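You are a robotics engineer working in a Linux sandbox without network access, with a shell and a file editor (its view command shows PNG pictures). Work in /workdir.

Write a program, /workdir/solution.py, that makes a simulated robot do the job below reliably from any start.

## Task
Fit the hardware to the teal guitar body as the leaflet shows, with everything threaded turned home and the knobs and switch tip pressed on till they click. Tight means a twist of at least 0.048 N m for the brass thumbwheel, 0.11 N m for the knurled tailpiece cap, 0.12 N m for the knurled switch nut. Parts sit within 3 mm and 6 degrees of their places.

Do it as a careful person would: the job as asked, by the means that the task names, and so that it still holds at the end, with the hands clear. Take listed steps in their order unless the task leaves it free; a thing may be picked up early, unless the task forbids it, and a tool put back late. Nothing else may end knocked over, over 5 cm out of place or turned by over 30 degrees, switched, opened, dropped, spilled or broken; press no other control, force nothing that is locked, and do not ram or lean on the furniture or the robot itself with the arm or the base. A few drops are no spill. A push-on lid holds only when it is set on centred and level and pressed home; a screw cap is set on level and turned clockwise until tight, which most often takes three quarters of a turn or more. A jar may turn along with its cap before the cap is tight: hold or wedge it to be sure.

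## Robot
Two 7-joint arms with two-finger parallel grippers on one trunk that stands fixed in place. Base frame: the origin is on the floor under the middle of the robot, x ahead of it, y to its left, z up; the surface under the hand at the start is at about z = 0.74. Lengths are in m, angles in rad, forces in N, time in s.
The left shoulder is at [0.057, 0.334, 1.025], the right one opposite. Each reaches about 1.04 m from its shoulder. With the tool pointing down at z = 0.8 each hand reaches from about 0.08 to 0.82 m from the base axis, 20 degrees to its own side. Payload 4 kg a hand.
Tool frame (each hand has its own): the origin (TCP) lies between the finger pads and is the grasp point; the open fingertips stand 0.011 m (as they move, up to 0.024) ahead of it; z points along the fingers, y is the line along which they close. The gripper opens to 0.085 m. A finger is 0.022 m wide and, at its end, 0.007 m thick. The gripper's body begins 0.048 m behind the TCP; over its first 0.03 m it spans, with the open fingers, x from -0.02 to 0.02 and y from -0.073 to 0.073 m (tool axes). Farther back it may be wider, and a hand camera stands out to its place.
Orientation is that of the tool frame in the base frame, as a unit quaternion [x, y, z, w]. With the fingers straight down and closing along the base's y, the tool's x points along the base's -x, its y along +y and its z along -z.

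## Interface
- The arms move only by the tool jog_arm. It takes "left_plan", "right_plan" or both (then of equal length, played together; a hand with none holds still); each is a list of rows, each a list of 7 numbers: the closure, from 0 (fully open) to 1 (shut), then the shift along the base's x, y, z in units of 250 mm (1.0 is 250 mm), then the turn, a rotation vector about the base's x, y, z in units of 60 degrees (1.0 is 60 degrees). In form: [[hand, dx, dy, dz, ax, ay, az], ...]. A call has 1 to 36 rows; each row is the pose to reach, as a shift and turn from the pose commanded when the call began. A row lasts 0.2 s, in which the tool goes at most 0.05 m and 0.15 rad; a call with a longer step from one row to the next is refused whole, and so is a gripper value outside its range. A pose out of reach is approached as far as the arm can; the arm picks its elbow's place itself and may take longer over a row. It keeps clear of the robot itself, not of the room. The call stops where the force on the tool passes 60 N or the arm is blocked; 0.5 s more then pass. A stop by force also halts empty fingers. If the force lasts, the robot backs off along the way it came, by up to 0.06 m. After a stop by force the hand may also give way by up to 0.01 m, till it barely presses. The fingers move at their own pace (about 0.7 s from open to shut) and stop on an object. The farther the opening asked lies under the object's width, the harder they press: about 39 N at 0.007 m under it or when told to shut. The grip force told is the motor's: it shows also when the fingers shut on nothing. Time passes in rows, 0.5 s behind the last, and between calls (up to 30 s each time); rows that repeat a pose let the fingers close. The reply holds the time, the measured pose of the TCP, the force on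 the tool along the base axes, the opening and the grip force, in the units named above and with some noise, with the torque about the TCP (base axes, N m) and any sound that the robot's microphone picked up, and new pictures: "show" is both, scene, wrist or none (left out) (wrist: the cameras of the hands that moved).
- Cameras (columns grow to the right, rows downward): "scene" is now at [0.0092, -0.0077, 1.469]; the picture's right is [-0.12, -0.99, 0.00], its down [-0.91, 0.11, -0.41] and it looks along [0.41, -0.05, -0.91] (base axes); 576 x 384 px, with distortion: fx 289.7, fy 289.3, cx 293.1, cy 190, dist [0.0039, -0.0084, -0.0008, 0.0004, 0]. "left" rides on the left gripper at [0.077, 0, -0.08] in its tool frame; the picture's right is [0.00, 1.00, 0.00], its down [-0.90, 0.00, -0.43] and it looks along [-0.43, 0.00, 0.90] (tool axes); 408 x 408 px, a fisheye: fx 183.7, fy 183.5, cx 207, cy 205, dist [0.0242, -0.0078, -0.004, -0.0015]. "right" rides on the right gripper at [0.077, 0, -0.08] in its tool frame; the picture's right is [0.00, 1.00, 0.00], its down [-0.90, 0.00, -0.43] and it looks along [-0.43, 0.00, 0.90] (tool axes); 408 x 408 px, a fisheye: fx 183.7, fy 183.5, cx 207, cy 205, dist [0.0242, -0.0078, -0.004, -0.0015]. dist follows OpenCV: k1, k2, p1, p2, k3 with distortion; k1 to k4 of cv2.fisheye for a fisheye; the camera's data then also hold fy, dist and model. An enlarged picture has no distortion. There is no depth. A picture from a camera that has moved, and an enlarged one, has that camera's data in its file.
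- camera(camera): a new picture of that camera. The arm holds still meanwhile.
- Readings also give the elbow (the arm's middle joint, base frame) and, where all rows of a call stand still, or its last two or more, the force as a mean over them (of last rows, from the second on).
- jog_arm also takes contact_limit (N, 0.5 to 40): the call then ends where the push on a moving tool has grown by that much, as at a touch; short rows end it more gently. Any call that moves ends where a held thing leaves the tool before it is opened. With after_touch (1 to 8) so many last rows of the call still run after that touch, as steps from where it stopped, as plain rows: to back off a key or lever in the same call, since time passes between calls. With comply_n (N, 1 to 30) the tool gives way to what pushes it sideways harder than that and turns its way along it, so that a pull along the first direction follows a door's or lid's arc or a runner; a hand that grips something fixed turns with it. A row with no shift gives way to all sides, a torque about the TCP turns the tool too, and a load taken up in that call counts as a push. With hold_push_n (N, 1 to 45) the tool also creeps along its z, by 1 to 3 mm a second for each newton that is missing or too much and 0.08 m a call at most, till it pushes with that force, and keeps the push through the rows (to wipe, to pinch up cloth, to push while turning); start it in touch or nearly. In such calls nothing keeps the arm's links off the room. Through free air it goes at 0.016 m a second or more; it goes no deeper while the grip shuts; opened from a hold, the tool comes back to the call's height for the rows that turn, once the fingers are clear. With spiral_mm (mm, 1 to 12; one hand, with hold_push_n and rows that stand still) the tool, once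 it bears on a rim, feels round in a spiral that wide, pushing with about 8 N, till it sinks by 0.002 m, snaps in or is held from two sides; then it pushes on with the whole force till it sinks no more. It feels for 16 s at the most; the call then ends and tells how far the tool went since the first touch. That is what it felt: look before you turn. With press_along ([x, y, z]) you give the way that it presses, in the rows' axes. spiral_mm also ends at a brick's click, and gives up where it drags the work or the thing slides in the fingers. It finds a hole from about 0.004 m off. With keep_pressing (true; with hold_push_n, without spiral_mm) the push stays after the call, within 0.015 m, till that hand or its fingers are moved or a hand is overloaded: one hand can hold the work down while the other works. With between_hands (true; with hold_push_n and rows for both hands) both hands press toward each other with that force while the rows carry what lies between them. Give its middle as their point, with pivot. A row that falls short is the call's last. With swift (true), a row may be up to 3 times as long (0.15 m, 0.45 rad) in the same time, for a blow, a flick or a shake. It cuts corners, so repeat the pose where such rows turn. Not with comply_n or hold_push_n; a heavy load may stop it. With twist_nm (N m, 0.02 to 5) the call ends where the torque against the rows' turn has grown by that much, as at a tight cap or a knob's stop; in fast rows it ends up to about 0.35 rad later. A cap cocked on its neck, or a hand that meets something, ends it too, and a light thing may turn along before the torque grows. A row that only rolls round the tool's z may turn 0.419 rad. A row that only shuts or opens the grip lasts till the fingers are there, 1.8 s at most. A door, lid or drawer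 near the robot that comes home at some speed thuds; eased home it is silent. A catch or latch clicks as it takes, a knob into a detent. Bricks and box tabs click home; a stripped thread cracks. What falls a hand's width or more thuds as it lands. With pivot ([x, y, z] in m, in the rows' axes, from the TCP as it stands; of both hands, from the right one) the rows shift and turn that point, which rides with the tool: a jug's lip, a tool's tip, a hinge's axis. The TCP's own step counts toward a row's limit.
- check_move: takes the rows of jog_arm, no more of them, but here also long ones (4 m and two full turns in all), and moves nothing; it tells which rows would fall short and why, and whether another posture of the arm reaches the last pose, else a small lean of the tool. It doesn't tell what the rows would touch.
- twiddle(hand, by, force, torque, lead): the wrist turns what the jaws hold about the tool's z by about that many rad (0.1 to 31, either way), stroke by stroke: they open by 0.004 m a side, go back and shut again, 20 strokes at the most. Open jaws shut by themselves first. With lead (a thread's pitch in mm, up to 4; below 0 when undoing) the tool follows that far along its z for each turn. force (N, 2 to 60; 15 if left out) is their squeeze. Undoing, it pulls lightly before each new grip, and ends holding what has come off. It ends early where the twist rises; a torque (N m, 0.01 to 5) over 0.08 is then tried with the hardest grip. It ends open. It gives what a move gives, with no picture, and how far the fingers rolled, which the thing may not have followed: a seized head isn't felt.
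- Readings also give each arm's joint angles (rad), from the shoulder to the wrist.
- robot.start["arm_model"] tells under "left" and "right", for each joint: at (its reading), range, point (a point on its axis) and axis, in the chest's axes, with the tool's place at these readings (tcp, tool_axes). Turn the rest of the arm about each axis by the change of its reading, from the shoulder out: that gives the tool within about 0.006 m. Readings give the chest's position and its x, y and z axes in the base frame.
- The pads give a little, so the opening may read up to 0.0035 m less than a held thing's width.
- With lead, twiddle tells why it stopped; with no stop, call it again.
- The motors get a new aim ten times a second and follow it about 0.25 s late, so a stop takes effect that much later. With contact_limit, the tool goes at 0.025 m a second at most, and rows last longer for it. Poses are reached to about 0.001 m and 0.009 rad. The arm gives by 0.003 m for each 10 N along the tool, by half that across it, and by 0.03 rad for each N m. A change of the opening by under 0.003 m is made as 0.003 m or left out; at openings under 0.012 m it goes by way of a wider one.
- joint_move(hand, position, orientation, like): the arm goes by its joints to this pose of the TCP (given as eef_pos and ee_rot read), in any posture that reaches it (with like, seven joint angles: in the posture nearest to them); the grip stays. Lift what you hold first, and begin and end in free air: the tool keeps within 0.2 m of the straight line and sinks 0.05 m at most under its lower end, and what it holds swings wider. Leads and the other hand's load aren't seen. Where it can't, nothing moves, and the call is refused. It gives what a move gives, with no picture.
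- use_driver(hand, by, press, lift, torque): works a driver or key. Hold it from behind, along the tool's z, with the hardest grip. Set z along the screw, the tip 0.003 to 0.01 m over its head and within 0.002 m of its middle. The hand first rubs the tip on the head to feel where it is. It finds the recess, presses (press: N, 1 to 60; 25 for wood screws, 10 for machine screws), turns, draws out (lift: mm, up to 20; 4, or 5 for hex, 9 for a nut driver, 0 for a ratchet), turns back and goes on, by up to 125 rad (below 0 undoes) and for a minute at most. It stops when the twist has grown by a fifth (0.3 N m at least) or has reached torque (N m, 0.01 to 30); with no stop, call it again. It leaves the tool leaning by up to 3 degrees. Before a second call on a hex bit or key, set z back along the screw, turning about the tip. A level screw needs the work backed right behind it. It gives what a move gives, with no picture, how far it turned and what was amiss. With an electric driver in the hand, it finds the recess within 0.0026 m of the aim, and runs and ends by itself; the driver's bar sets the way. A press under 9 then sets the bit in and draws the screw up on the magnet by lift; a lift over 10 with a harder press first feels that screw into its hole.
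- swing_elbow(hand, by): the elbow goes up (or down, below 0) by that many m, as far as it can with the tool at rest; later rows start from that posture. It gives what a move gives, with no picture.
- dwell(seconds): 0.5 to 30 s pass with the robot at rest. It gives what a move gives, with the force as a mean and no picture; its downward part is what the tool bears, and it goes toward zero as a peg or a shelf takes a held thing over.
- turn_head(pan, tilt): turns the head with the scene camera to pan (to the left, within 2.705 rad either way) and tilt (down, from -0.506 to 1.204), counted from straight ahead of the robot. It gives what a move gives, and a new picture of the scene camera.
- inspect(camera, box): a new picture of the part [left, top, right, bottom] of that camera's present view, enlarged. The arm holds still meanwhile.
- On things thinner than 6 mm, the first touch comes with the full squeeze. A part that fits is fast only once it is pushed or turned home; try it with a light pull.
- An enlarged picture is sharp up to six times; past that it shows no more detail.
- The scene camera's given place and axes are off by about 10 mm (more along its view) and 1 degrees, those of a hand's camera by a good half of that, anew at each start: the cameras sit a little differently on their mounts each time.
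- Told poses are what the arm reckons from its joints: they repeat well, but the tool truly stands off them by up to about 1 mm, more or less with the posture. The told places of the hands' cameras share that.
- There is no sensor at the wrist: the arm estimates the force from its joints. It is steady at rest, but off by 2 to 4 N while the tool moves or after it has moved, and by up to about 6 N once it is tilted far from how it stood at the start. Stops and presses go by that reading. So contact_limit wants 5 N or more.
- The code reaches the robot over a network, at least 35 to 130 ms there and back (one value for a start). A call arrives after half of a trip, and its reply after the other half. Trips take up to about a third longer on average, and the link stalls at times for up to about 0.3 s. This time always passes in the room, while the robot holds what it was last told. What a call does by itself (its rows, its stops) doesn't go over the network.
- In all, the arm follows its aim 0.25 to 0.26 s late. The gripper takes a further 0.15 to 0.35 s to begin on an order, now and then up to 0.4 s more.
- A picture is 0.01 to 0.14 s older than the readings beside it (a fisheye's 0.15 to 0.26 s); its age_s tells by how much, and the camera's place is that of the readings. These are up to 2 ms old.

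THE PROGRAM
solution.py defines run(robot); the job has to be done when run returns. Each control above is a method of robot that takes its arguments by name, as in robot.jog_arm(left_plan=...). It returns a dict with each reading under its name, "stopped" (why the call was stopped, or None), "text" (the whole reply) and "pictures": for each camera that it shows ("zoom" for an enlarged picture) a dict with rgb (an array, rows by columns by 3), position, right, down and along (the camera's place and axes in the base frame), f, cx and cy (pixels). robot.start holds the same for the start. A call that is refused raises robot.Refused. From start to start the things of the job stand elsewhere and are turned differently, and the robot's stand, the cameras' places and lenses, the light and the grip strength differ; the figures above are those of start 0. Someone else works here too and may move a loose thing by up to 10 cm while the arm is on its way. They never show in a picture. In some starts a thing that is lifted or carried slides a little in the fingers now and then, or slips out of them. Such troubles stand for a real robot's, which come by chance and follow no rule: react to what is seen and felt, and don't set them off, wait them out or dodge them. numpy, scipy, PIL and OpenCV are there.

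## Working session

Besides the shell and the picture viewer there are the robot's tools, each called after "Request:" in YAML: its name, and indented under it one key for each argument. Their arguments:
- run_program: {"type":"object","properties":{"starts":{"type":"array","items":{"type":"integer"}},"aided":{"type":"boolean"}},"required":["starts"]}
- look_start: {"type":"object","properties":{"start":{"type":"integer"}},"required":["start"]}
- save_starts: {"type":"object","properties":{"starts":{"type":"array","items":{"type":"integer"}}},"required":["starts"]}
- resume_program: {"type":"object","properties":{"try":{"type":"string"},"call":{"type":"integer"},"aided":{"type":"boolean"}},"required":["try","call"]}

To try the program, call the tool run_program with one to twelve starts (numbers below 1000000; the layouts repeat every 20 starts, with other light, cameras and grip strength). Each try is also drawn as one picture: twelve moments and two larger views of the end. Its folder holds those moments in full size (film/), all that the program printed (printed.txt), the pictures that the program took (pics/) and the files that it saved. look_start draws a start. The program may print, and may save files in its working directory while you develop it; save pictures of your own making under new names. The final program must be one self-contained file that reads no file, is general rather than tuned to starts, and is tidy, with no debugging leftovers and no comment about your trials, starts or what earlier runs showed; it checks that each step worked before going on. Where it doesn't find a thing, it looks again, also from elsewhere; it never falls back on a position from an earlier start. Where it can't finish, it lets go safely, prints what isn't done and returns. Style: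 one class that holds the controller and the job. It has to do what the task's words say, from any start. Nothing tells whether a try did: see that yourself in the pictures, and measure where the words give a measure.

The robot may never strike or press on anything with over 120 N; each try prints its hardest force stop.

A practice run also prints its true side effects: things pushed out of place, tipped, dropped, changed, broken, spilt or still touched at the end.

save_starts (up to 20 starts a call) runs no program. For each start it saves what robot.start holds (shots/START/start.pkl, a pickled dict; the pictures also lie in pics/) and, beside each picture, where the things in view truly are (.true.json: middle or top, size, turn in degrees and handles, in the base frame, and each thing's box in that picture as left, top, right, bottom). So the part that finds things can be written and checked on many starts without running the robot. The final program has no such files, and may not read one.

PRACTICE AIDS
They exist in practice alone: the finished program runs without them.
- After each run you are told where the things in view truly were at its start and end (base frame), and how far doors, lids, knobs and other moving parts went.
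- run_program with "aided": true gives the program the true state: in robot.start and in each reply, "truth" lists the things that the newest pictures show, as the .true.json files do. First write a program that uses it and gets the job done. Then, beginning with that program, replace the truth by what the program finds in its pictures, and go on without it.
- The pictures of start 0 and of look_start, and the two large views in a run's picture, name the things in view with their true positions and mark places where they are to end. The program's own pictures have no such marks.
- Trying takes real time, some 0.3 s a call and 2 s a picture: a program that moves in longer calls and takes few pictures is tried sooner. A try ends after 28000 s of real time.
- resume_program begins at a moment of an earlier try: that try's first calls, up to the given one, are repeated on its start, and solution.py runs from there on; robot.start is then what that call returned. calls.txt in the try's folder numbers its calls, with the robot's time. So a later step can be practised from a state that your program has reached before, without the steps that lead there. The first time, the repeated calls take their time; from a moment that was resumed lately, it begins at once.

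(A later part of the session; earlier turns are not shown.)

```bash
cd /workdir && cat src/grasp.py
```

```text
    # ------------------------------------------------------------ picking up and setting down

    def plan_grasp(self, hand, part):
        return self.choose(hand, grasps_of(part.kind, part.pose), part)

    def lose(self, part):
        if part.pose is not None:
            part.last_pose = part.pose
        part.pose = None

    def locate(self, part, views, search):
        """Brings a loose part's pose up to date from close views, or gives it up as lost."""
        kind, floors = part.kind, floors_for(part.kind, self.floors(part.pose[:3, 3]))
        centre = shift(*middle_of(kind, part.pose))
        link = inverse(centre) @ part.pose
        seen = [sight(view, kind.solids, part.pose, ("thing", link), 2.0) for view in views]
        turns = [spin(z=a) for a in np.radians(np.arange(-12, 13, 3) if tilt_of(link) > 0.3 or not kind.round else [0])]
        moved = best_move(seen, {"thing": centre}, "thing", turns, lattice(search, search, 2, 1.0), 0.8) @ link
        near = [z for z in floors if abs(z - outline_of(kind, part.pose)[:, 2].min()) < 12] or floors
        others = [(p.kind.solids, p.pose) for p in self.parts if p is not part and p.pose is not None
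                  and norm(p.pose[:3, 3] - centre[:3, 3]) < kind.half[0] + p.kind.half[0] + 5]
        pose, fit = max((settle(kind, T, views, near, others) for T in (part.pose, moved)), key=lambda found: found[1])
        pose, fit = rock(kind, pose, fit, views, others)
        self.note("examined", kind.name, middle_of(kind, pose), middle_of(kind, pose) - centre[:3, 3], "tilt", math.degrees(tilt_of(pose)), "fit", fit, "colour", off_colour(kind, colour_of(kind, pose, views)))
        self.show("examine", views, [(kind.solids, pose)])
        fit -= 0.25 * off_colour(kind, colour_of(kind, pose, views))
        if fit < max(0.62 - 0.06 * part.searches, 0.45):
            self.mirages.append((kind, centre[:3, 3]))
            self.dropped = part
            part.misses += 1
            self.lose(part)
            raise Setback(f"the {kind.name} isn't where it was expected")
        part.last_pose = part.pose if part.sided else part.last_pose
        part.pose = self.as_it_fell(part, pose)

    def pick(self, hand, part):
        """Takes up a loose part. Tells whether it is held so that it can go straight to its place."""
        kind = part.kind
        grasp = self.plan_grasp(hand, part)
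        yaw = split_yaw(grasp.tool)[0] if grasp and part.misses % 2 == 0 else easy_yaw(hand, part.pose[:3, 3]) + 0.8 * math.sin(2 * part.misses)
        self.open_to(hand, grasp.widths[0] if grasp else FULL_OPEN)
        views = self.views_round(hand, outline_of(kind, part.pose), yaw, 12)
        self.locate(part, views, 9)
        grasp = self.plan_grasp(hand, part) or self.make_room(hand, part)
        if grasp is None:
            raise Setback(f"there was no room for the fingers at the {kind.name}")
        self.open_to(hand, grasp.widths[0])
        depth = tip_reach(grasp.widths[1]) - outline_of(kind, inverse(grasp.tool) @ part.pose)[:, 2].min()
        self.travel(hand, self.raised(hand, grasp.tool @ shift(z=-depth - 7), 3, 2))
        views = [self.look(hand, outline_of(kind, part.pose), 10)]
        pose, fit = max((fit_part(kind, part.pose, views, STEADY, (reach, reach * 0.7, 1.2, 0.7, 0.5)) for reach in (1.5, 3.5)),
                        key=lambda found: found[1])
        self.note("hover", middle_of(kind, pose) - middle_of(kind, part.pose), "fit", fit, "yaw, tip", split_yaw(grasp.tool), "cost", grasp.cost, grasp.widths, grasp.direct, "depth", depth)
        self.show("hover", views[-1:], [(kind.solids, pose)])
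        if fit < 0.45:
            part.misses += 1
            if fit < 0.25:
                self.lose(part)
            raise Setback(f"the {kind.name} has moved")
        if other_way_round(kind, pose, views):
            part.pose = upended(kind, pose)
            raise Setback(f"the {kind.name} lies the other way round")
        goal, part.pose = pose @ inverse(part.pose) @ grasp.tool, pose
        short = self.feel(hand, goal, 4)
        if short > max(min(depth / 3, 3), 1.8):
            part.misses += 1
            raise Setback(f"the fingers met something above the {kind.name}")
        self.grip(hand, grasp.squeeze)
        self.note("gripped", self.width(hand), self.state[hand + "_grasp_force"], "short", short, twist_of(inverse(goal) @ self.tool(hand)) * [1, 1, 1, 57, 57, 57])
        part.in_hand, part.span = between_pads(kind, inverse(self.tool(hand)) @ pose), grasp.widths[1]
        self.held[hand], part.pose, part.last_pose = part, None, pose
        if not self.holding(hand):
            part.misses += 1
            raise Setback(f"the fingers missed the {kind.name}")
        if abs(middle_of(kind, pose)[2] - kind.height / 2 - self.table - BOARD_HEIGHT - STAND_HEIGHT) < 2 and kind.height < 7:
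            self.fixtures.append(prism(apply(pose, kind.outline * (0.8, 0.8, 0))))
        self.move(hand, shift(z=10) @ self.aim[hand], pace=0.2)
        return grasp.direct

    def fit_held(self, hand, view):
        """Finds how a part truly sits in the fingers. Tells how far that is from what was thought."""
        part = self.held[hand]
        kind, centre = part.kind, shift(*middle_of(part.kind, part.in_hand))
        link, solids = inverse(centre) @ part.in_hand, kind.solids
        if kind is PAD:
            solids = [block(*np.where(np.abs(part.in_hand[1, :2]) > 0.7, view.width / 2, kind.half), 0.5, 0, kind.wall[1])]

        def sighting(at):
            return [sight(view, solids, view.tool @ at @ link, (view.tool, "held", link), 1.0)]

        def fitted(start, spread):
            found = {"held": start}
            for reaches in ((2, 1.5), (1, 0.7, 0.5)):
                seen = sighting(found["held"])
                found = adjust(seen, found, {"held": (start, np.array(spread))}, reaches)
            return found["held"] @ link, support(seen, found)

        yaw = 1e-4 if kind.round else 0.005
        in_hand, fit = fitted(centre, [1, 0.3, 0.3, 0.003, 0.02, yaw])
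        turns = [spin(y=a) for a in np.radians(np.arange(-40, 41, 5 if kind.round else 2.5))]
        slid = best_move(sighting(centre), {"held": centre}, "held", turns, lattice(14, 0, 10, 1.0), 0.6)
        slid, slid_fit = fitted(slid, [3, 0.5, 3, 0.01, 0.1, 2 * yaw])
        self.note("in hand", middle_of(kind, in_hand) - centre[:3, 3], np.degrees(turn_of(in_hand @ inverse(part.in_hand))), fit, "| slid", middle_of(kind, slid) - centre[:3, 3], np.degrees(turn_of(slid @ inverse(part.in_hand))), slid_fit, "w", self.width(hand))
        if slid_fit > fit + 0.06 + 0.25 * norm(turn_of(slid @ inverse(in_hand))):
            in_hand, fit = slid, slid_fit
        self.show("held", [view], [(solids, view.tool @ in_hand)])
        if fit < 0.45:
            raise Setback(f"the {kind.name} wasn't made out in the fingers")
        change = np.linalg.norm(outline_of(kind, in_hand) - outline_of(kind, part.in_hand), axis=1).max()
        part.in_hand = in_hand
        return change

    def let_go(self, hand, gap=4.0):
        part = self.held[hand]
        part.pose = self.tool(hand) @ part.in_hand
        self.grip(hand, part.span + 2 * gap)
        self.held[hand] = None
        self.back_off(hand)

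    def set_down(self, hand):
        """Puts the held part on a free spot of its board, as nearly upright as the hand can lean."""
        part, board = self.held[hand], self.boards[hand]
        kind, floor = part.kind, board[2, 3] + BOARD_HEIGHT
        plan = landing(kind, part.in_hand, part.span, 0.6 ** max(self.balks - 1, 0))
        self.balks += 1
        turn = np.cross(plan.up, -UP)
        level = DOWN @ pose(turn=turn * math.acos(-plan.up[2]) / max(norm(turn), 1e-9))
        lying = level @ part.in_hand
        level = shift(*-middle_of(kind, lying)[:2], plan.fall - outline_of(kind, lying)[:, 2].min()) @ level
        spots = apply(board, lattice(120, 60, 0, 20.0) + (0, 0, BOARD_HEIGHT + 1))
        free = (self.headroom(list(spots[:, None]), kind.half[0] + np.arange(5, 50, 10)) > 0).sum(axis=0)
        costs = 3.0 * (5 - free) + 30 * (free == 0) + np.linalg.norm(spots - board[:3, 3], axis=1) / 60
        options = []
        for i, yaw in itertools.product(costs.argsort()[:30], np.arange(24) * math.pi / 12):
            tool = shift(*spots[i, :2], floor) @ spin(z=yaw) @ level
            turned = abs(wrap(heading((tool @ part.in_hand)[:3, 2]) - easy_yaw(hand, spots[i]))) * (plan.tilt > kind.rights)
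            folded = max(370 - norm(to_wrist(hand, tool)), 0)
            options.append(Record(tool=tool, widths=(part.span + 3,), cost=costs[i] + 1.5 * turned + 0.08 * folded + 3 * (self.balks > 1) * math.sin(self.balks + yaw)))
        spot = self.choose(hand, options)
        if spot is None:
            raise Setback(f"there is no room to set the {kind.name} down")
        self.note("setting down", kind.name, "lean", math.degrees(math.acos(-plan.up[2])), "tilt", plan.tilt, "fall", plan.fall, "yaw, tip", split_yaw(spot.tool), spot.tool[:3, 3], "cost", spot.cost)
        if plan.up[2] > -0.85:
            self.carry(hand, self.raised(hand, upright(spot.tool[:3, 3], split_yaw(spot.tool)[0]), 20))
        self.carry(hand, self.raised(hand, shift(z=12) @ spot.tool, 8, 2))
        self.feel(hand, shift(z=-0.8) @ spot.tool, 2, limit=15.0)
        self.note("touched down", self.tool(hand)[2, 3] - spot.tool[2, 3], self.state[hand + "_joint angles"], self.width(hand), self.state[hand + "_ft_force"])
        self.let_go(hand, 1.6 if abs(plan.up[1]) > 0.3 else 4)
        self.balks = 0
        if plan.up[2] > -0.7:
            self.cramped.add(hand)
        tilt = 0 if plan.tilt <= kind.rights else min(kind.rests, key=lambda rest: abs(rest - plan.tilt))
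        part.pose = part.last_pose = lying_level(kind, part.pose, tilt, floor)

    def nudge_body(self, hand, spot, way):
        """Slides the body a little with the sides of the open fingers on its rim at a spot. Tells whether they had room."""
        tips = (*spot[:2], self.table + 29 + tip_reach(50))
        options = [Record(tool=upright(tips - gap * way, heading(side * way)), widths=(50,), cost=gap / 4, gap=gap)
                   for side in (1, -1) for gap in (18, 22, 26)]
        start = self.choose(hand, options)
        if start is not None:
            self.open_to(hand, 50)
            self.travel(hand, self.raised(hand, start.tool, 5, 14))
            self.move(hand, start.tool, pace=0.2)
            self.move(hand, shift(*(start.gap - 11 + NUDGE) * way) @ start.tool, pace=0.06)
            self.note("nudged", self.state[hand + "_ft_force"], start.gap)
            self.nudged += NUDGE * way
            self.move_body(shift(*NUDGE * way) @ self.body)
            self.move(hand, start.tool, pace=0.3)
            self.refind_body(hand)
        return start is not None

    def drag(self, hand, part, step):
        """Slides a loose part over what it lies on, with the fingertips pressed on its top."""
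        top = (*middle_of(part.kind, part.pose)[:2], outline_of(part.kind, part.pose)[:, 2].max() + tip_reach(12))
        tools, shares = [upright(top, yaw) for yaw in np.arange(12) * math.pi / 6], np.linspace(0, 1, int(norm(step) / 5) + 3)
        sweep = [np.vstack([apply(T, gripper_skin(12)) + share * step for share in shares[::2]]) for T in tools]
        rooms = self.headroom(sweep, [3], part)[0]
        start = self.choose(hand, [Record(tool=T, widths=(12,), cost=0) for T, room in zip(tools, rooms) if room > 0], part)
        if start is None:
            part.misses += 1
            raise Setback(f"the {part.kind.name} can't be slid")
        self.open_to(hand, 12)
        self.travel(hand, self.raised(hand, start.tool, 6, 3))
        pressed = shift(z=-5.5) @ start.tool
        self.jog(hand, self.path(hand, [pressed], 0.08))
        self.jog(hand, [shift(*share * step) @ pressed for share in shares])
        self.note("dragged", step, self.tool(hand)[:3, 3] - start.tool[:3, 3] - step, self.state[hand + "_ft_force"])
        part.pose = shift(*step) @ part.pose
        self.back_off(hand)

    def ledges(self, spot):
        """Poses along the edges of the surface that bears a spot, with x pointing outward."""
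        board = min(self.boards.values(), key=lambda T: norm(T[:3, 3] - spot))
        if spot[2] > self.body[2, 3] - POCKET_DEPTH / 2:
            edges = zip(apply(self.body, OUTLINE), apply(self.body, OUTLINE[1:]))
        elif spot[2] > self.table + BODY_HEIGHT / 2:
            edges = [apply(self.body, POCKET_MOUTH)]
        elif spot[2] > self.table + BOARD_HEIGHT / 2:
            edges = [apply(board, np.c_[edge, (BOARD_HEIGHT,) * 2]) for edge in BOARD_EDGES]
        else:
            edges = [np.array([(board[0, 3] - BENCH_FRONT, spot[1] + y, self.table) for y in (200, -200)])]
        return [shift(*(a + share * (b - a))) @ spin(z=heading(b - a) - math.pi / 2)
                for a, b in edges for share in np.linspace(0, 1, int(norm(b - a) / 20) + 3)[1:-1]]

    def nearest_ledge(self, hand, part):
        """The edge to which a flat part is best slid, and the yaw of the tool that takes it there."""
        spot, ledges, options = part.pose[:3, 3], self.ledges(part.pose[:3, 3]), []
        ways = np.array([np.linspace(spot, ledge[:3, 3], 24) for ledge in ledges])
        ways[..., 2] = spot[2] + 1.5
        blocked = (self.headroom(list(ways.reshape(-1, 1, 3)), (14, 21), part) < 0).reshape(2, len(ledges), -1)
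        for i, (ledge, share) in enumerate(zip(ledges, blocked.mean(axis=(0, 2)))):
            way = ledge[:3, 3] - spot
            cost = norm(way) * (0.05 + 3 * share) + 3 * (1 - unit(way) @ ledge[:3, 0]) + 3 * part.misses * math.sin(i * part.misses) ** 2
            options += [Record(tool=upright(apply(ledge, (12, 0, 1 + tip_reach(38))), heading(side * ledge[:3, 0])),
                               widths=(38,), cost=cost, ledge=ledge, side=side) for side in (1, -1)]
        return self.choose(hand, options, part)

    def overhang(self, hand, part):
        """Slides a washer, which gives the pads no hold where it lies flat, out over an edge.

        Over a low edge it tips and can be taken as usual. At a high one it stays level: the grasp for that is given.
        """
        plan, level = self.nearest_ledge(hand, part), part.pose[2, 3]
        if plan is None:
            return None
        ledge, search = plan.ledge, 18 if plan.ledge[2, 3] < self.table + 1 else 6
        inset = -9 if abs(ledge[2, 3] - self.table - BOARD_HEIGHT) < 1 else 2.0
        self.note("ledge", ledge[:3, 3], heading(ledge[:3, 0]), plan.cost, plan.side)
        for _ in range(9):
            self.open_to(hand, 40)
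            views = self.views_round(hand, outline_of(part.kind, part.pose), heading(plan.side * ledge[:3, 0]), 30)
            self.locate(part, views, 9)
            if tilt_of(part.pose) > 0.2 or abs(part.pose[2, 3] - level) > 4:
                return self.plan_grasp(hand, part)
            step = (apply(ledge, (-search - 6, 0, 0)) - part.pose[:3, 3]) * (1, 1, 0)
            at = apply(inverse(ledge), part.pose[:3, 3])
            if at[0] > -search - 12 and abs(at[1]) < 12:
                (ledge, fit), search = fit_ledge(views, ledge @ shift(y=at[1]), search), 3
                at = apply(inverse(ledge), part.pose[:3, 3])
                self.note("ledge seen", ledge[:3, 3], heading(ledge[:3, 0]), "fit", fit, "washer at", at)
                self.show("ledge", views, [([block(20, 30, 0.5, -1, 0, at=(-20, 0), rims=[1], sides=False)], ledge)])
                if fit < 0.4:
                    raise Setback("the edge beside the washer wasn't made out")
                if inset > 0 and at[0] > -inset - 1.2:
                    spot = apply(ledge, (12.5 + 0.5 * (part.misses % 3), at[1], tip_reach(28) - 4))
                    return Record(tool=upright(spot, heading(plan.side * ledge[:3, 0])), widths=(38, 28), squeeze=25, direct=True, cost=0)
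                step = ledge[:3, 0] * (-inset - at[0])
            self.drag(hand, part, step * min(1, 110 / norm(step)))
        return None

    def make_room(self, hand, part):
        """Deals with a part that the fingers can't get at, by shifting the body, a neighbour or the part itself."""
        if part.kind is WASHER and tilt_of(part.pose) < 0.2:
            return self.overhang(hand, part)
        middle, outline = middle_of(part.kind, part.pose), outline_of(part.kind, part.pose)
        way = unit((self.body[:3, 3] - middle) * (1, 1, 0))
        if 0 < beyond_rim(self.body, middle) < 32 and norm(self.nudged + NUDGE * way) < 1.6 * NUDGE:
            rim = next(spot for spot in middle + np.outer(np.arange(500), way) if beyond_rim(self.body, spot) < 0)
            if self.nudge_body(hand, rim, way):
                return None
        part.misses += 1
        for other in sorted(self.loose(), key=lambda p: math.inf if p.pose is None else norm(p.pose[:3, 3] - middle)):
            if other is not part and other.pose is not None and norm(other.pose[:3, 3] - middle) < 40 + other.kind.half[0]:
                if self.plan_grasp(hand, other) and other.misses < 2:
                    other.misses += 1
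                    self.pick(hand, other)
                    return self.set_down(hand)
        outline[:, 2] = outline[:, 2].min() + 2
        steps = [apply(spin(z=a), (r, 0, 0)) for r in (8, 16, 28) for a in np.arange(12) * math.pi / 6 + part.misses]
        free = (self.headroom([outline + step for step in steps], (1, 5, 10, 15, 20, 30), part) > 0).sum(axis=0)
        return self.drag(hand, part, steps[free.argmax()])

    def loose(self):
        return [part for part in self.parts if not any(seat.part is part for seat in self.seats)]
```

```bash
cd /workdir && cat src/job.py src/end.py devtail.py build.sh ed.py
```

```text
    # ------------------------------------------------------------ setting in place

    def place_of(self, seat):
        """A seat's pose on the bench. A ring goes round its pickup wherever in the cavity that sits."""
        place = self.body @ seat.pose
        if seat.kind is RING:
            for under in self.seats:
                if under.part and under.kind in (BLACK, SILVER) and (under.pose[:2, 3] == seat.pose[:2, 3]).all():
                    turn = wrap(heading((inverse(place) @ under.part.pose)[:3, 0]), math.pi)
                    place = placed(place @ spin(z=turn), (*middle_of(under.kind, under.part.pose)[:2], place[2, 3]))
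        return place

    def laid_on(self, seat):
        """Where a part comes to rest when it is only laid on its seat."""
        return shift(z=seat.rest - seat.pose[2, 3]) @ self.place_of(seat)

    def plan_entry(self, hand, seat, in_hand, span, angles=None):
        """The tool's pose when it lets a part go on its seat, turned to leave the hand most room."""
        skin, laid, options = gripper_skin(span), self.laid_on(seat), []
        for angle in angles or np.arange(0, 2 * math.pi, math.pi / 12 if seat.kind.round else math.pi):
            tool = laid @ spin(z=angle) @ inverse(in_hand)
            above = max(self.body[2, 3] + 0.5 - apply(tool, skin)[:, 2].min(), 0)
            if above < max(seat.entry - seat.rest - 2, 0.5) and tool[2, 2] < -0.85:
                options.append(Record(tool=shift(z=above) @ tool, widths=(span + 8, span), angle=angle,
                                      foot=seat.rest + above, cost=0))
        return self.choose(hand, options)

    def sight_seat(self, views, seat, search, carried=()):
        """Brings the body's pose, and that of a pickup in the seat, up to date. Tells whether the views bear it out."""
        spot = seat.pose[:3, 3]
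        body, fit = self.fit_body(views, spot, 60, search, carried)
        self.note("target", apply(body, spot) - apply(self.body, spot), math.degrees(turn_of(body @ inverse(self.body))[2]), "fit", fit)
        self.show("target", views[-2:], [(BODY, body)])
        latest = borne_out([sight(views[-1], BODY, body, others=[*carried, *self.fitted()])], {"thing": body})
        if fit < 0.4 or (len(latest) >= 15 and latest.mean() < 0.25):
            return False
        self.move_body(body)
        for under in self.seats:
            if seat.kind is RING and under.part and under.kind in (BLACK, SILVER) and (under.pose[:2, 3] == spot[:2]).all():
                under.part.pose, fit = fit_part(under.kind, under.part.pose, views, LEVEL, others=[(BODY, body), *carried])
                self.note("pickup", twist_of(inverse(self.body @ under.pose) @ under.part.pose), fit)
        return True

    def mouth_of(self, seat):
        """The corners of the space through which a part goes onto its seat."""
        a, b = seat.kind.half
        return apply(self.body @ shift(*seat.pose[:2, 3]), list(itertools.product((-a, a), (-b, b), (0, seat.entry))))

    def view_seat(self, hand, seat, part):
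        """Close views of a seat from the hand, still empty, turned as it will bring the part."""
        grasp, entry = self.plan_grasp(hand, part), None
        if grasp and grasp.direct:
            entry = self.plan_entry(hand, seat, inverse(grasp.tool) @ part.pose, grasp.widths[1])
        self.open_to(hand, FULL_OPEN)
        for attempt in range(2):
            if attempt:
                self.refind_body(hand)
            mouth = self.mouth_of(seat)
            views = self.views_round(hand, mouth, split_yaw(entry.tool)[0] if entry else easy_yaw(hand, mouth[0]), 10)
            if self.sight_seat(views, seat, 5):
                return views
        raise Setback(f"the place for the {seat.kind.name} wasn't made out")

    def line_up(self, hand, seat, views):
        """Brings the held part over its seat, with both in one picture. Gives the plan for lowering it."""
        part, kind = self.held[hand], seat.kind
        top = max([seat.entry] + [s.z[-1] for s in FITTINGS if norm(s.at - seat.pose[:2, 3]) < 3])
        for _ in range(4):
            entry = self.plan_entry(hand, seat, part.in_hand, part.span)
            if entry is None:
                break
            self.carry(hand, shift(z=top + 9 - entry.foot) @ entry.tool)
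            view = self.look(hand, np.vstack([self.mouth_of(seat), outline_of(kind, self.tool(hand) @ part.in_hand)]), 8)
            if self.fit_held(hand, view) < 2.5:
                if not self.sight_seat(views + [view], seat, 0, [(kind.solids, view.tool @ part.in_hand)]):
                    raise Setback("the body has moved")
                entry = self.plan_entry(hand, seat, part.in_hand, part.span, [entry.angle])
                if entry:
                    return entry
        raise Setback(f"the {kind.name} can't go on as it is held")

    def circle(self, hand, radius):
        """Rubs the held part round on what it stands on, so that it can slip in."""
        centre = self.aim[hand]
        rows = [shift(radius * min(i / 3, 1) * math.cos(i * 0.7), radius * min(i / 3, 1) * math.sin(i * 0.7), -3) @ centre for i in range(12)]
        self.jog(hand, rows + [shift(z=-3) @ centre, shift(z=-1) @ centre])

    def insert(self, hand, seat, entry):
        """Lowers the held part onto its seat, feeling round for the way in where it catches, and lets it go."""
        part, kind, clicks = self.held[hand], seat.kind, self.clicks
        self.move(hand, shift(z=seat.entry + 3 - entry.foot) @ entry.tool, pace=0.15)
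        self.note("over entry", twist_of(inverse(entry.tool) @ self.tool(hand)) * [1, 1, 1, 57, 57, 57], "yaw", split_yaw(entry.tool)[0])
        shallow, threaded = seat.entry - entry.foot < 2, bool(seat.twist and kind.flips)
        for radius in (0, 1.2, 2.0, 2.8, 3.6):
            if radius:
                self.circle(hand, radius)
            self.feel(hand, placed(self.aim[hand], (*self.aim[hand][:2, 3], entry.tool[2, 3] - 2 - 2.5 * threaded)), 1.8, 1)
            foot = entry.foot + self.tool(hand)[2, 3] - entry.tool[2, 3]
            self.note("lowered", radius, "foot", foot, "wanted", entry.foot, self.tool(hand)[:2, 3] - entry.tool[:2, 3], self.state[hand + "_ft_force"], self.width(hand))
            entered = foot < (entry.foot + 1.5 if shallow else seat.entry - 1.3)
            if entered and (radius or (foot < entry.foot + 1.8 and not shallow)):
                break
        if not entered or not self.holding(hand):
            raise Setback(f"the {kind.name} didn't go on")
        if threaded and foot < seat.rest - 2.4:
            part.in_hand, part.sided = righted(kind, part.in_hand), True
            raise Setback(f"the {kind.name} slides over its thread and must be turned over")
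        if kind is TIP:
            start = self.aim[hand]
            self.jog(hand, [shift(z=z) @ start for z in np.linspace(0, seat.pose[2, 3] - 8 - foot, 8)])
            self.note("pushed", entry.foot + self.tool(hand)[2, 3] - entry.tool[2, 3], self.state[hand + "_ft_force"], self.clicks - clicks)
            self.jog(hand, [placed(start, (*start[:2, 3], self.tool(hand)[2, 3]))])
        self.let_go(hand)
        self.lay(seat, part, entry.angle)
        seat.felt = seat.pressed and self.clicks > clicks
        seat.fast |= seat.felt

    def lay(self, seat, part, angle=0.0):
        """Takes a part to lie on its seat."""
        part.pose, part.sided = self.laid_on(seat) @ spin(z=angle), False
        seat.part, seat.fast, seat.felt = part, seat.rest == seat.pose[2, 3], False

    def unseat(self, seat, why):
        """Takes a part to be loose again."""
        seat.part.misses += 1
        seat.part = None
        raise Setback(f"the {seat.kind.name} {why}")

    # ------------------------------------------------------------ making fast

    def screw(self, hand, seat):
        """Turns a threaded part down in long light strokes, then tightens it till the wrist feels the twist."""
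        part, span = seat.part, seat.kind.span
        spot = (*part.pose[:2, 3], self.body[2, 3] + seat.tips + tip_reach(span))
        centre = upright(spot, easy_yaw(hand, spot))
        self.open_to(hand, span + 8)
        self.travel(hand, self.raised(hand, centre, 3, 2))
        centre = centre @ spin(z=-SIDE[hand] * self.state[hand + "_joint angles"][6])
        self.move(hand, placed(centre, self.aim[hand][:3, 3]))
        if self.feel(hand, centre, 4) > 2:
            raise Setback(f"the fingers didn't get round the {seat.kind.name}")
        loose, light = self.closure[hand], 1 - (span - 3.5) / FULL_OPEN
        rolls = [(a, 0, loose) for a in 0.385 * np.arange(1, 8)] + [(2.695, 0, light), (2.695, -1, light)]
        rolls += [(a, -1, light) for a in 0.385 * np.arange(6, -8, -1)] + [(-2.695, -1, loose), (-2.695, 0, loose)]
        rolls += [(a, 0, loose) for a in 0.385 * np.arange(-6, 1)]
        for _ in range(5 if part.pose[2, 3] > self.body[2, 3] + seat.pose[2, 3] + 1.5 else 0):
            start = self.aim[hand]
            stopped = self.jog(hand, [start @ shift(z=-down) @ spin(z=-a) for a, down, _ in rolls], [grip for *_, grip in rolls])
            self.note("strokes", stopped, self.tool(hand)[:3, 3] - centre[:3, 3], self.state[hand + "_joint angles"][6], self.state[hand + "_ft_force"])
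            if stopped:
                raise Setback(f"turning the {seat.kind.name} was stopped: {stopped}")
        part.pose = placed(part.pose, (*part.pose[:2, 3], self.body[2, 3] + seat.pose[2, 3]))
        stops = []
        while len(stops) < 6 and stops[-2:] != [True, True]:
            stops.append("twist" in (self.act("twiddle", hand=hand, by=8.0, force=15, torque=seat.twist, lead=0.3) or ""))
            self.aim[hand] = self.tool(hand)
            self.note("twiddled", self.tool(hand)[:3, 3] - centre[:3, 3], self.width(hand))
            self.open_to(hand, span + 9)
            if self.tool(hand)[2, 3] > centre[2, 3] + 0.8 or not stops[-1]:
                self.move(hand, placed(self.aim[hand], centre[:3, 3]))
        self.back_off(hand, 35)
        if not any(stops):
            part.sided = seat.kind.flips
            part.pose = part.last_pose = upended(seat.kind, part.pose) if part.sided else part.pose
            self.unseat(seat, "turns without getting tight")
        if stops[-2:] != [True, True]:
            raise Setback(f"the {seat.kind.name} didn't come tight")
        seat.felt = True

    def press(self, hand, seat):
        """Pushes a knob or the tip on with the shut fingertips till it clicks."""
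        part = seat.part
        spot = (*part.pose[:2, 3], self.body[2, 3] + seat.pose[2, 3] + seat.kind.height + tip_reach(0))
        home = upright(spot, split_yaw(self.aim[hand])[0])
        self.travel(hand, self.raised(hand, home, 6, 12))
        self.grip(hand, 0)
        clicks = self.clicks
        short = self.feel(hand, shift(z=-3.2) @ home, 2, 1)
        self.note("touched top", self.tool(hand)[2, 3] - home[2, 3], short)
        if short < 0.8:
            self.lose(part)
            self.unseat(seat, "has come off")
        for depth in (11, 4, 4, 4, 4, 4):
            stopped = self.jog(hand, [shift(z=-min(2.5 * i, depth)) @ self.aim[hand] for i in range(1, depth // 2 + 2)])
            self.note("pressed", self.tool(hand)[2, 3] - home[2, 3], self.state[hand + "_ft_force"], self.clicks - clicks, stopped)
            if stopped or self.clicks > clicks or self.state[hand + "_ft_force"][2] > 40:
                break
        sunk = self.tool(hand)[2, 3] < home[2, 3] - 0.3
        self.back_off(hand, 55)
        self.open_to(hand, 40)
        seat.felt = self.clicks > clicks
        if not seat.felt and not sunk:
            raise Setback(f"the {seat.kind.name} didn't click")

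    def misplacement(self, kind, T, place):
        """How far off a place a part is, as a share of what is allowed."""
        off = inverse(place) @ righted(kind, T)
        turned = 0 if kind.round else wrap(heading(off[:3, 0]), math.pi)
        return max(norm(middle_of(kind, off) - UP * kind.height / 2) / 3, math.degrees(math.hypot(tilt_of(off), turned)) / 6)

    def check(self, hand, seat):
        """Looks whether a part sits in its place. One that doesn't counts as loose again."""
        part, kind = seat.part, seat.kind
        place = seat.pose if seat.fast else shift(*seat.pose[:2, 3], seat.rest)
        part.pose = placed(part.pose, (*part.pose[:2, 3], self.body[2, 3] + place[2, 3]))
        outline, yaw = outline_of(kind, part.pose), split_yaw(self.aim[hand])[0]
        self.open_to(hand, max(kind.span + 14, 40))
        self.station(hand, middle_of(kind, part.pose) + apply(spin(z=yaw), (45, 0, 160)), yaw)
        views = [self.look(hand, outline, 12)]
        others = [(WOOD, self.body)] + self.fitted(seat)
        pose, fit = fit_part(kind, part.pose, views, LEVEL, others=others)
        fit -= 0.6 * off_colour(kind, colour_of(kind, pose, views)) * (kind is PAD)
        self.note("checked", twist_of(inverse(self.body @ place) @ pose)[:3], self.misplacement(kind, pose, self.body @ place), "fit", fit, "colour", off_colour(kind, colour_of(kind, pose, views)))
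        self.show("check", views, [(kind.solids, pose)])
        if fit < 0.72 or self.misplacement(kind, pose, self.body @ place) > 0.6:
            views += self.views_round(hand, outline, yaw, 25)
            body, body_fit = self.fit_body(views, seat.pose[:3, 3], 80, 4)
            if body_fit > 0.5:
                self.move_body(body)
            pose, fit = settle(kind, part.pose, views, [self.body[2, 3] + place[2, 3]], others)
            fit -= 0.6 * off_colour(kind, colour_of(kind, pose, views)) * (kind is PAD)
            self.note("checked again", twist_of(inverse(self.body @ place) @ pose) * [1, 1, 1, 57, 57, 57], self.misplacement(kind, pose, self.body @ place), "fit", fit, body_fit)
            self.show("recheck", views, [(kind.solids, pose)])
        if seat.felt:
            return
        if fit < (0.42 if kind is PAD else 0.55):
            self.lose(part)
            self.unseat(seat, "isn't in its place")
        part.pose = pose
        if self.misplacement(kind, pose, self.body @ place) > 0.9:
            self.unseat(seat, "doesn't sit right")

    # ------------------------------------------------------------ the job

    def recover(self, hand):
        """Brings a hand out of a setback: clear of the work, with nothing between its fingers."""
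        self.rest(1.5)
        part = self.held[hand]
        if part and not self.holding(hand):
            part.last_pose, part.sided, self.held[hand] = self.tool(hand) @ part.in_hand, False, None
            self.dropped = part
        if self.held[hand] is None:
            self.grip(hand, max(self.width(hand) + 6, part.span + 4 if part else 0))
        if self.headroom([apply(self.tool(hand), self.bulk(hand))], [10]).min() < 12 or part:
            self.back_off(hand)
        if self.held[hand]:
            self.unwind(hand)
            self.set_down(hand)

    def next_part(self, hand, kind):
        """A loose part of that kind: first one that has gone astray, else the easiest to take."""
        loose = [p for p in self.loose() if p.kind is kind]
        astray = [p for p in loose if p.last_pose is not None]
        known = [p for p in loose if p.pose is not None]
        part = min(astray or known or loose, key=lambda p: p.misses + (0 if p.pose is None else tilt_of(p.pose)))
        if part.pose is None:
            self.search(hand, part)
        return part

    def fit(self, hand, seat):
        """Takes a seat as far on toward done as it goes."""
        part, self.dropped = self.dropped, None
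        if part and part.kind is seat.kind and part.last_pose is not None and norm((part.last_pose - self.place_of(seat))[:2, 3]) < 15:
            self.lay(seat, part)
            self.check(hand, seat)
        if seat.part is None:
            part = self.next_part(hand, seat.kind)
            views = self.view_seat(hand, seat, part) if tilt_of(part.pose) < 0.8 else None
            if not self.pick(hand, part) or views is None:
                return self.set_down(hand)
            self.insert(hand, seat, self.line_up(hand, seat, views))
        if not seat.fast:
            (self.press if seat.pressed else self.screw)(hand, seat)
            seat.fast = True
        self.check(hand, seat)
        seat.done = True

    def persist(self, hand, step, done, attempts):
        """Repeats a step till it is done, recovering from each setback."""
        shaken = False
        for _ in range(attempts):
            try:
                if shaken:
                    self.recover(hand)
                shaken = False
                self.take_turn(hand)
                step()
            except (Setback, ValueError, cv2.error) as setback:
                print(f"Setback: {setback}.")
                self.note("SETBACK", setback, "" if isinstance(setback, Setback) else traceback.format_exc())
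                shaken = True
            if not shaken and done():
                return True
        return False

    def get_ready(self, hand):
        if hand == HANDS[0]:
            self.find_body(hand)
        self.calibrate(hand)
        if not self.fixtures:
            self.station(hand, (*(self.body[:2, 3] + (40, 0)), self.table + 380), lean=-0.8)
            self.fixtures += find_leaflet(self.look(hand), self.body, self.table)
        self.take_stock(hand)

    def work(self):
        for hand in HANDS:
            if not self.persist(hand, lambda: self.get_ready(hand), lambda: True, 3):
                return
        for seat in self.seats:
            hand = seat.kind.hand
            self.note("=====", seat.kind.name, self.seats.index(seat))
            if not self.persist(hand, lambda: self.fit(hand, seat), lambda: seat.done, 40):
                self.persist(hand, lambda: self.recover(hand), lambda: True, 2)
                return

    def finish(self):
        """Takes both hands clear and tells what is left undone."""
        for hand in sorted(self.working):
            self.persist(hand, lambda: self.park(hand), lambda: True, 3)
        undone = [seat.kind.name for seat in self.seats if not seat.done]
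        print("Not done: " + ", ".join(undone) + "." if undone else "All parts are fitted.")


def run(robot):
    job = GuitarJob(robot)
    job.work()
    job.finish()


import pickle, time, traceback
np.set_printoptions(precision=2, suppress=True, linewidth=220)
LOG = open('log.txt', 'w'); T0 = time.time(); SHOWN = []; CALLS = [0]
def pack(v): return {k: (vars(x) if k == 'lens' else x) for k, x in vars(v).items() if k not in ('image', 'field')}
def _note(self, *words):
    text = ' '.join(f'{w:.2f}' if isinstance(w, float) else f'{w[0]:.2f} {w[1]}' if isinstance(w, tuple) and len(w) == 2 and isinstance(w[1], np.ndarray) else str(w) for w in words)
    print(f"[{self.state['time']:.0f}s {time.time() - T0:.0f}r #{CALLS[0]}]", text, file=LOG, flush=True)
def _show(self, tag, views, items):
    ims = []
    for v in views:
        im = np.ascontiguousarray(cv2.resize(v.rgb[:, :, ::-1], (408, 408)))
        for sol, T in items:
            for u in project(v.lens, apply(inverse(v.camera) @ T, sight(v, sol, T, step=2.0).points)) * 408 / np.array(v.lens.size):
                if abs(u).max() < 1e4: cv2.circle(im, (int(u[0] * 8), int(u[1] * 8)), 4, (255, 0, 255), -1, cv2.LINE_AA, 3)
        ims.append(im)
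    name = f"{len(SHOWN):03d}_{tag}"; SHOWN.append(name)
    cv2.imwrite(name + '.jpg', np.hstack(ims), [1, 88])
    pickle.dump(dict(views=[{**pack(v), 'rgb': cv2.imencode('.jpg', v.rgb, [1, 97, cv2.IMWRITE_JPEG_SAMPLING_FACTOR, cv2.IMWRITE_JPEG_SAMPLING_FACTOR_444])[1]} for v in views], poses=[T for _, T in items], job=snapshot(self)), open(name + '.pkl', 'wb'))
    self.note('  ->', name)
def snapshot(j):
    P = {id(p): i for i, p in enumerate(j.parts)}
    return dict(correction=j.correction, bias=j.bias, aim=j.aim, closure=j.closure, table=j.table, body=j.body, boards=j.boards, fixtures=j.fixtures, working=j.working, nudged=j.nudged,
        held={h: P.get(id(p)) for h, p in j.held.items()}, parts=[{k: v for k, v in vars(p).items() if k != 'kind'} for p in j.parts],
        dropped=P.get(id(j.dropped)), seats=[(P.get(id(s.part)), s.fast, s.done) for s in j.seats], calls=CALLS[0], time=j.state['time'], mirages=[(k.name, s) for k, s in j.mirages])
def restore(j, d):
    for k in ('correction', 'bias', 'aim', 'closure', 'table', 'body', 'boards', 'fixtures', 'working', 'nudged'): setattr(j, k, d[k])
    for p, v in zip(j.parts, d['parts']): vars(p).update(v)
    j.held = {h: None if i is None else j.parts[i] for h, i in d['held'].items()}
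    for s, (i, fast, done) in zip(j.seats, d['seats']): s.part, s.fast, s.done = None if i is None else j.parts[i], fast, done
    return j
def _reply(self, name):
    lines = [l for l in self.state['text'].split('chest axes')[-1].split('\n')[1:] if l and 'so far' not in l and 'head pan' not in l and "force on the tool changed" not in l]
    if lines: self.note('   ', name, lines)
_call = GuitarJob.call
def _counted(self, name, **a):
    r = _call(self, name, **a); CALLS[0] += 1; return r
GuitarJob.note, GuitarJob.show, GuitarJob.note_reply, GuitarJob.call = _note, _show, _reply, _counted
#!/bin/bash
# build.sh [extra files appended after devtail]  |  build.sh final
cd /workdir
F="src/core.py src/shapes.py src/fit.py src/find.py src/motion.py src/see.py src/grasp.py src/job.py"
if [ "$1" = final ]; then cat $F src/end.py | grep -v -E '^\s*self\.(note|show|note_reply)\(' > solution.py; else cat $F devtail.py "${@:-src/end.py}" > solution.py; fi
python3 -m py_compile solution.py
def sub(f, a, b, n=1):
    s=open(f).read()
    assert s.count(a)>=1, (f,a)
    if n==1: assert s.count(a)==1, (f,a,s.count(a))
    open(f,'w').write(s.replace(a,b))
C='/workdir/src/core.py'; M='/workdir/src/motion.py'; S='/workdir/src/see.py'; G='/workdir/src/grasp.py'; J='/workdir/src/job.py'; F='/workdir/src/find.py'; H='/workdir/src/shapes.py'; FIT='/workdir/src/fit.py'
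```

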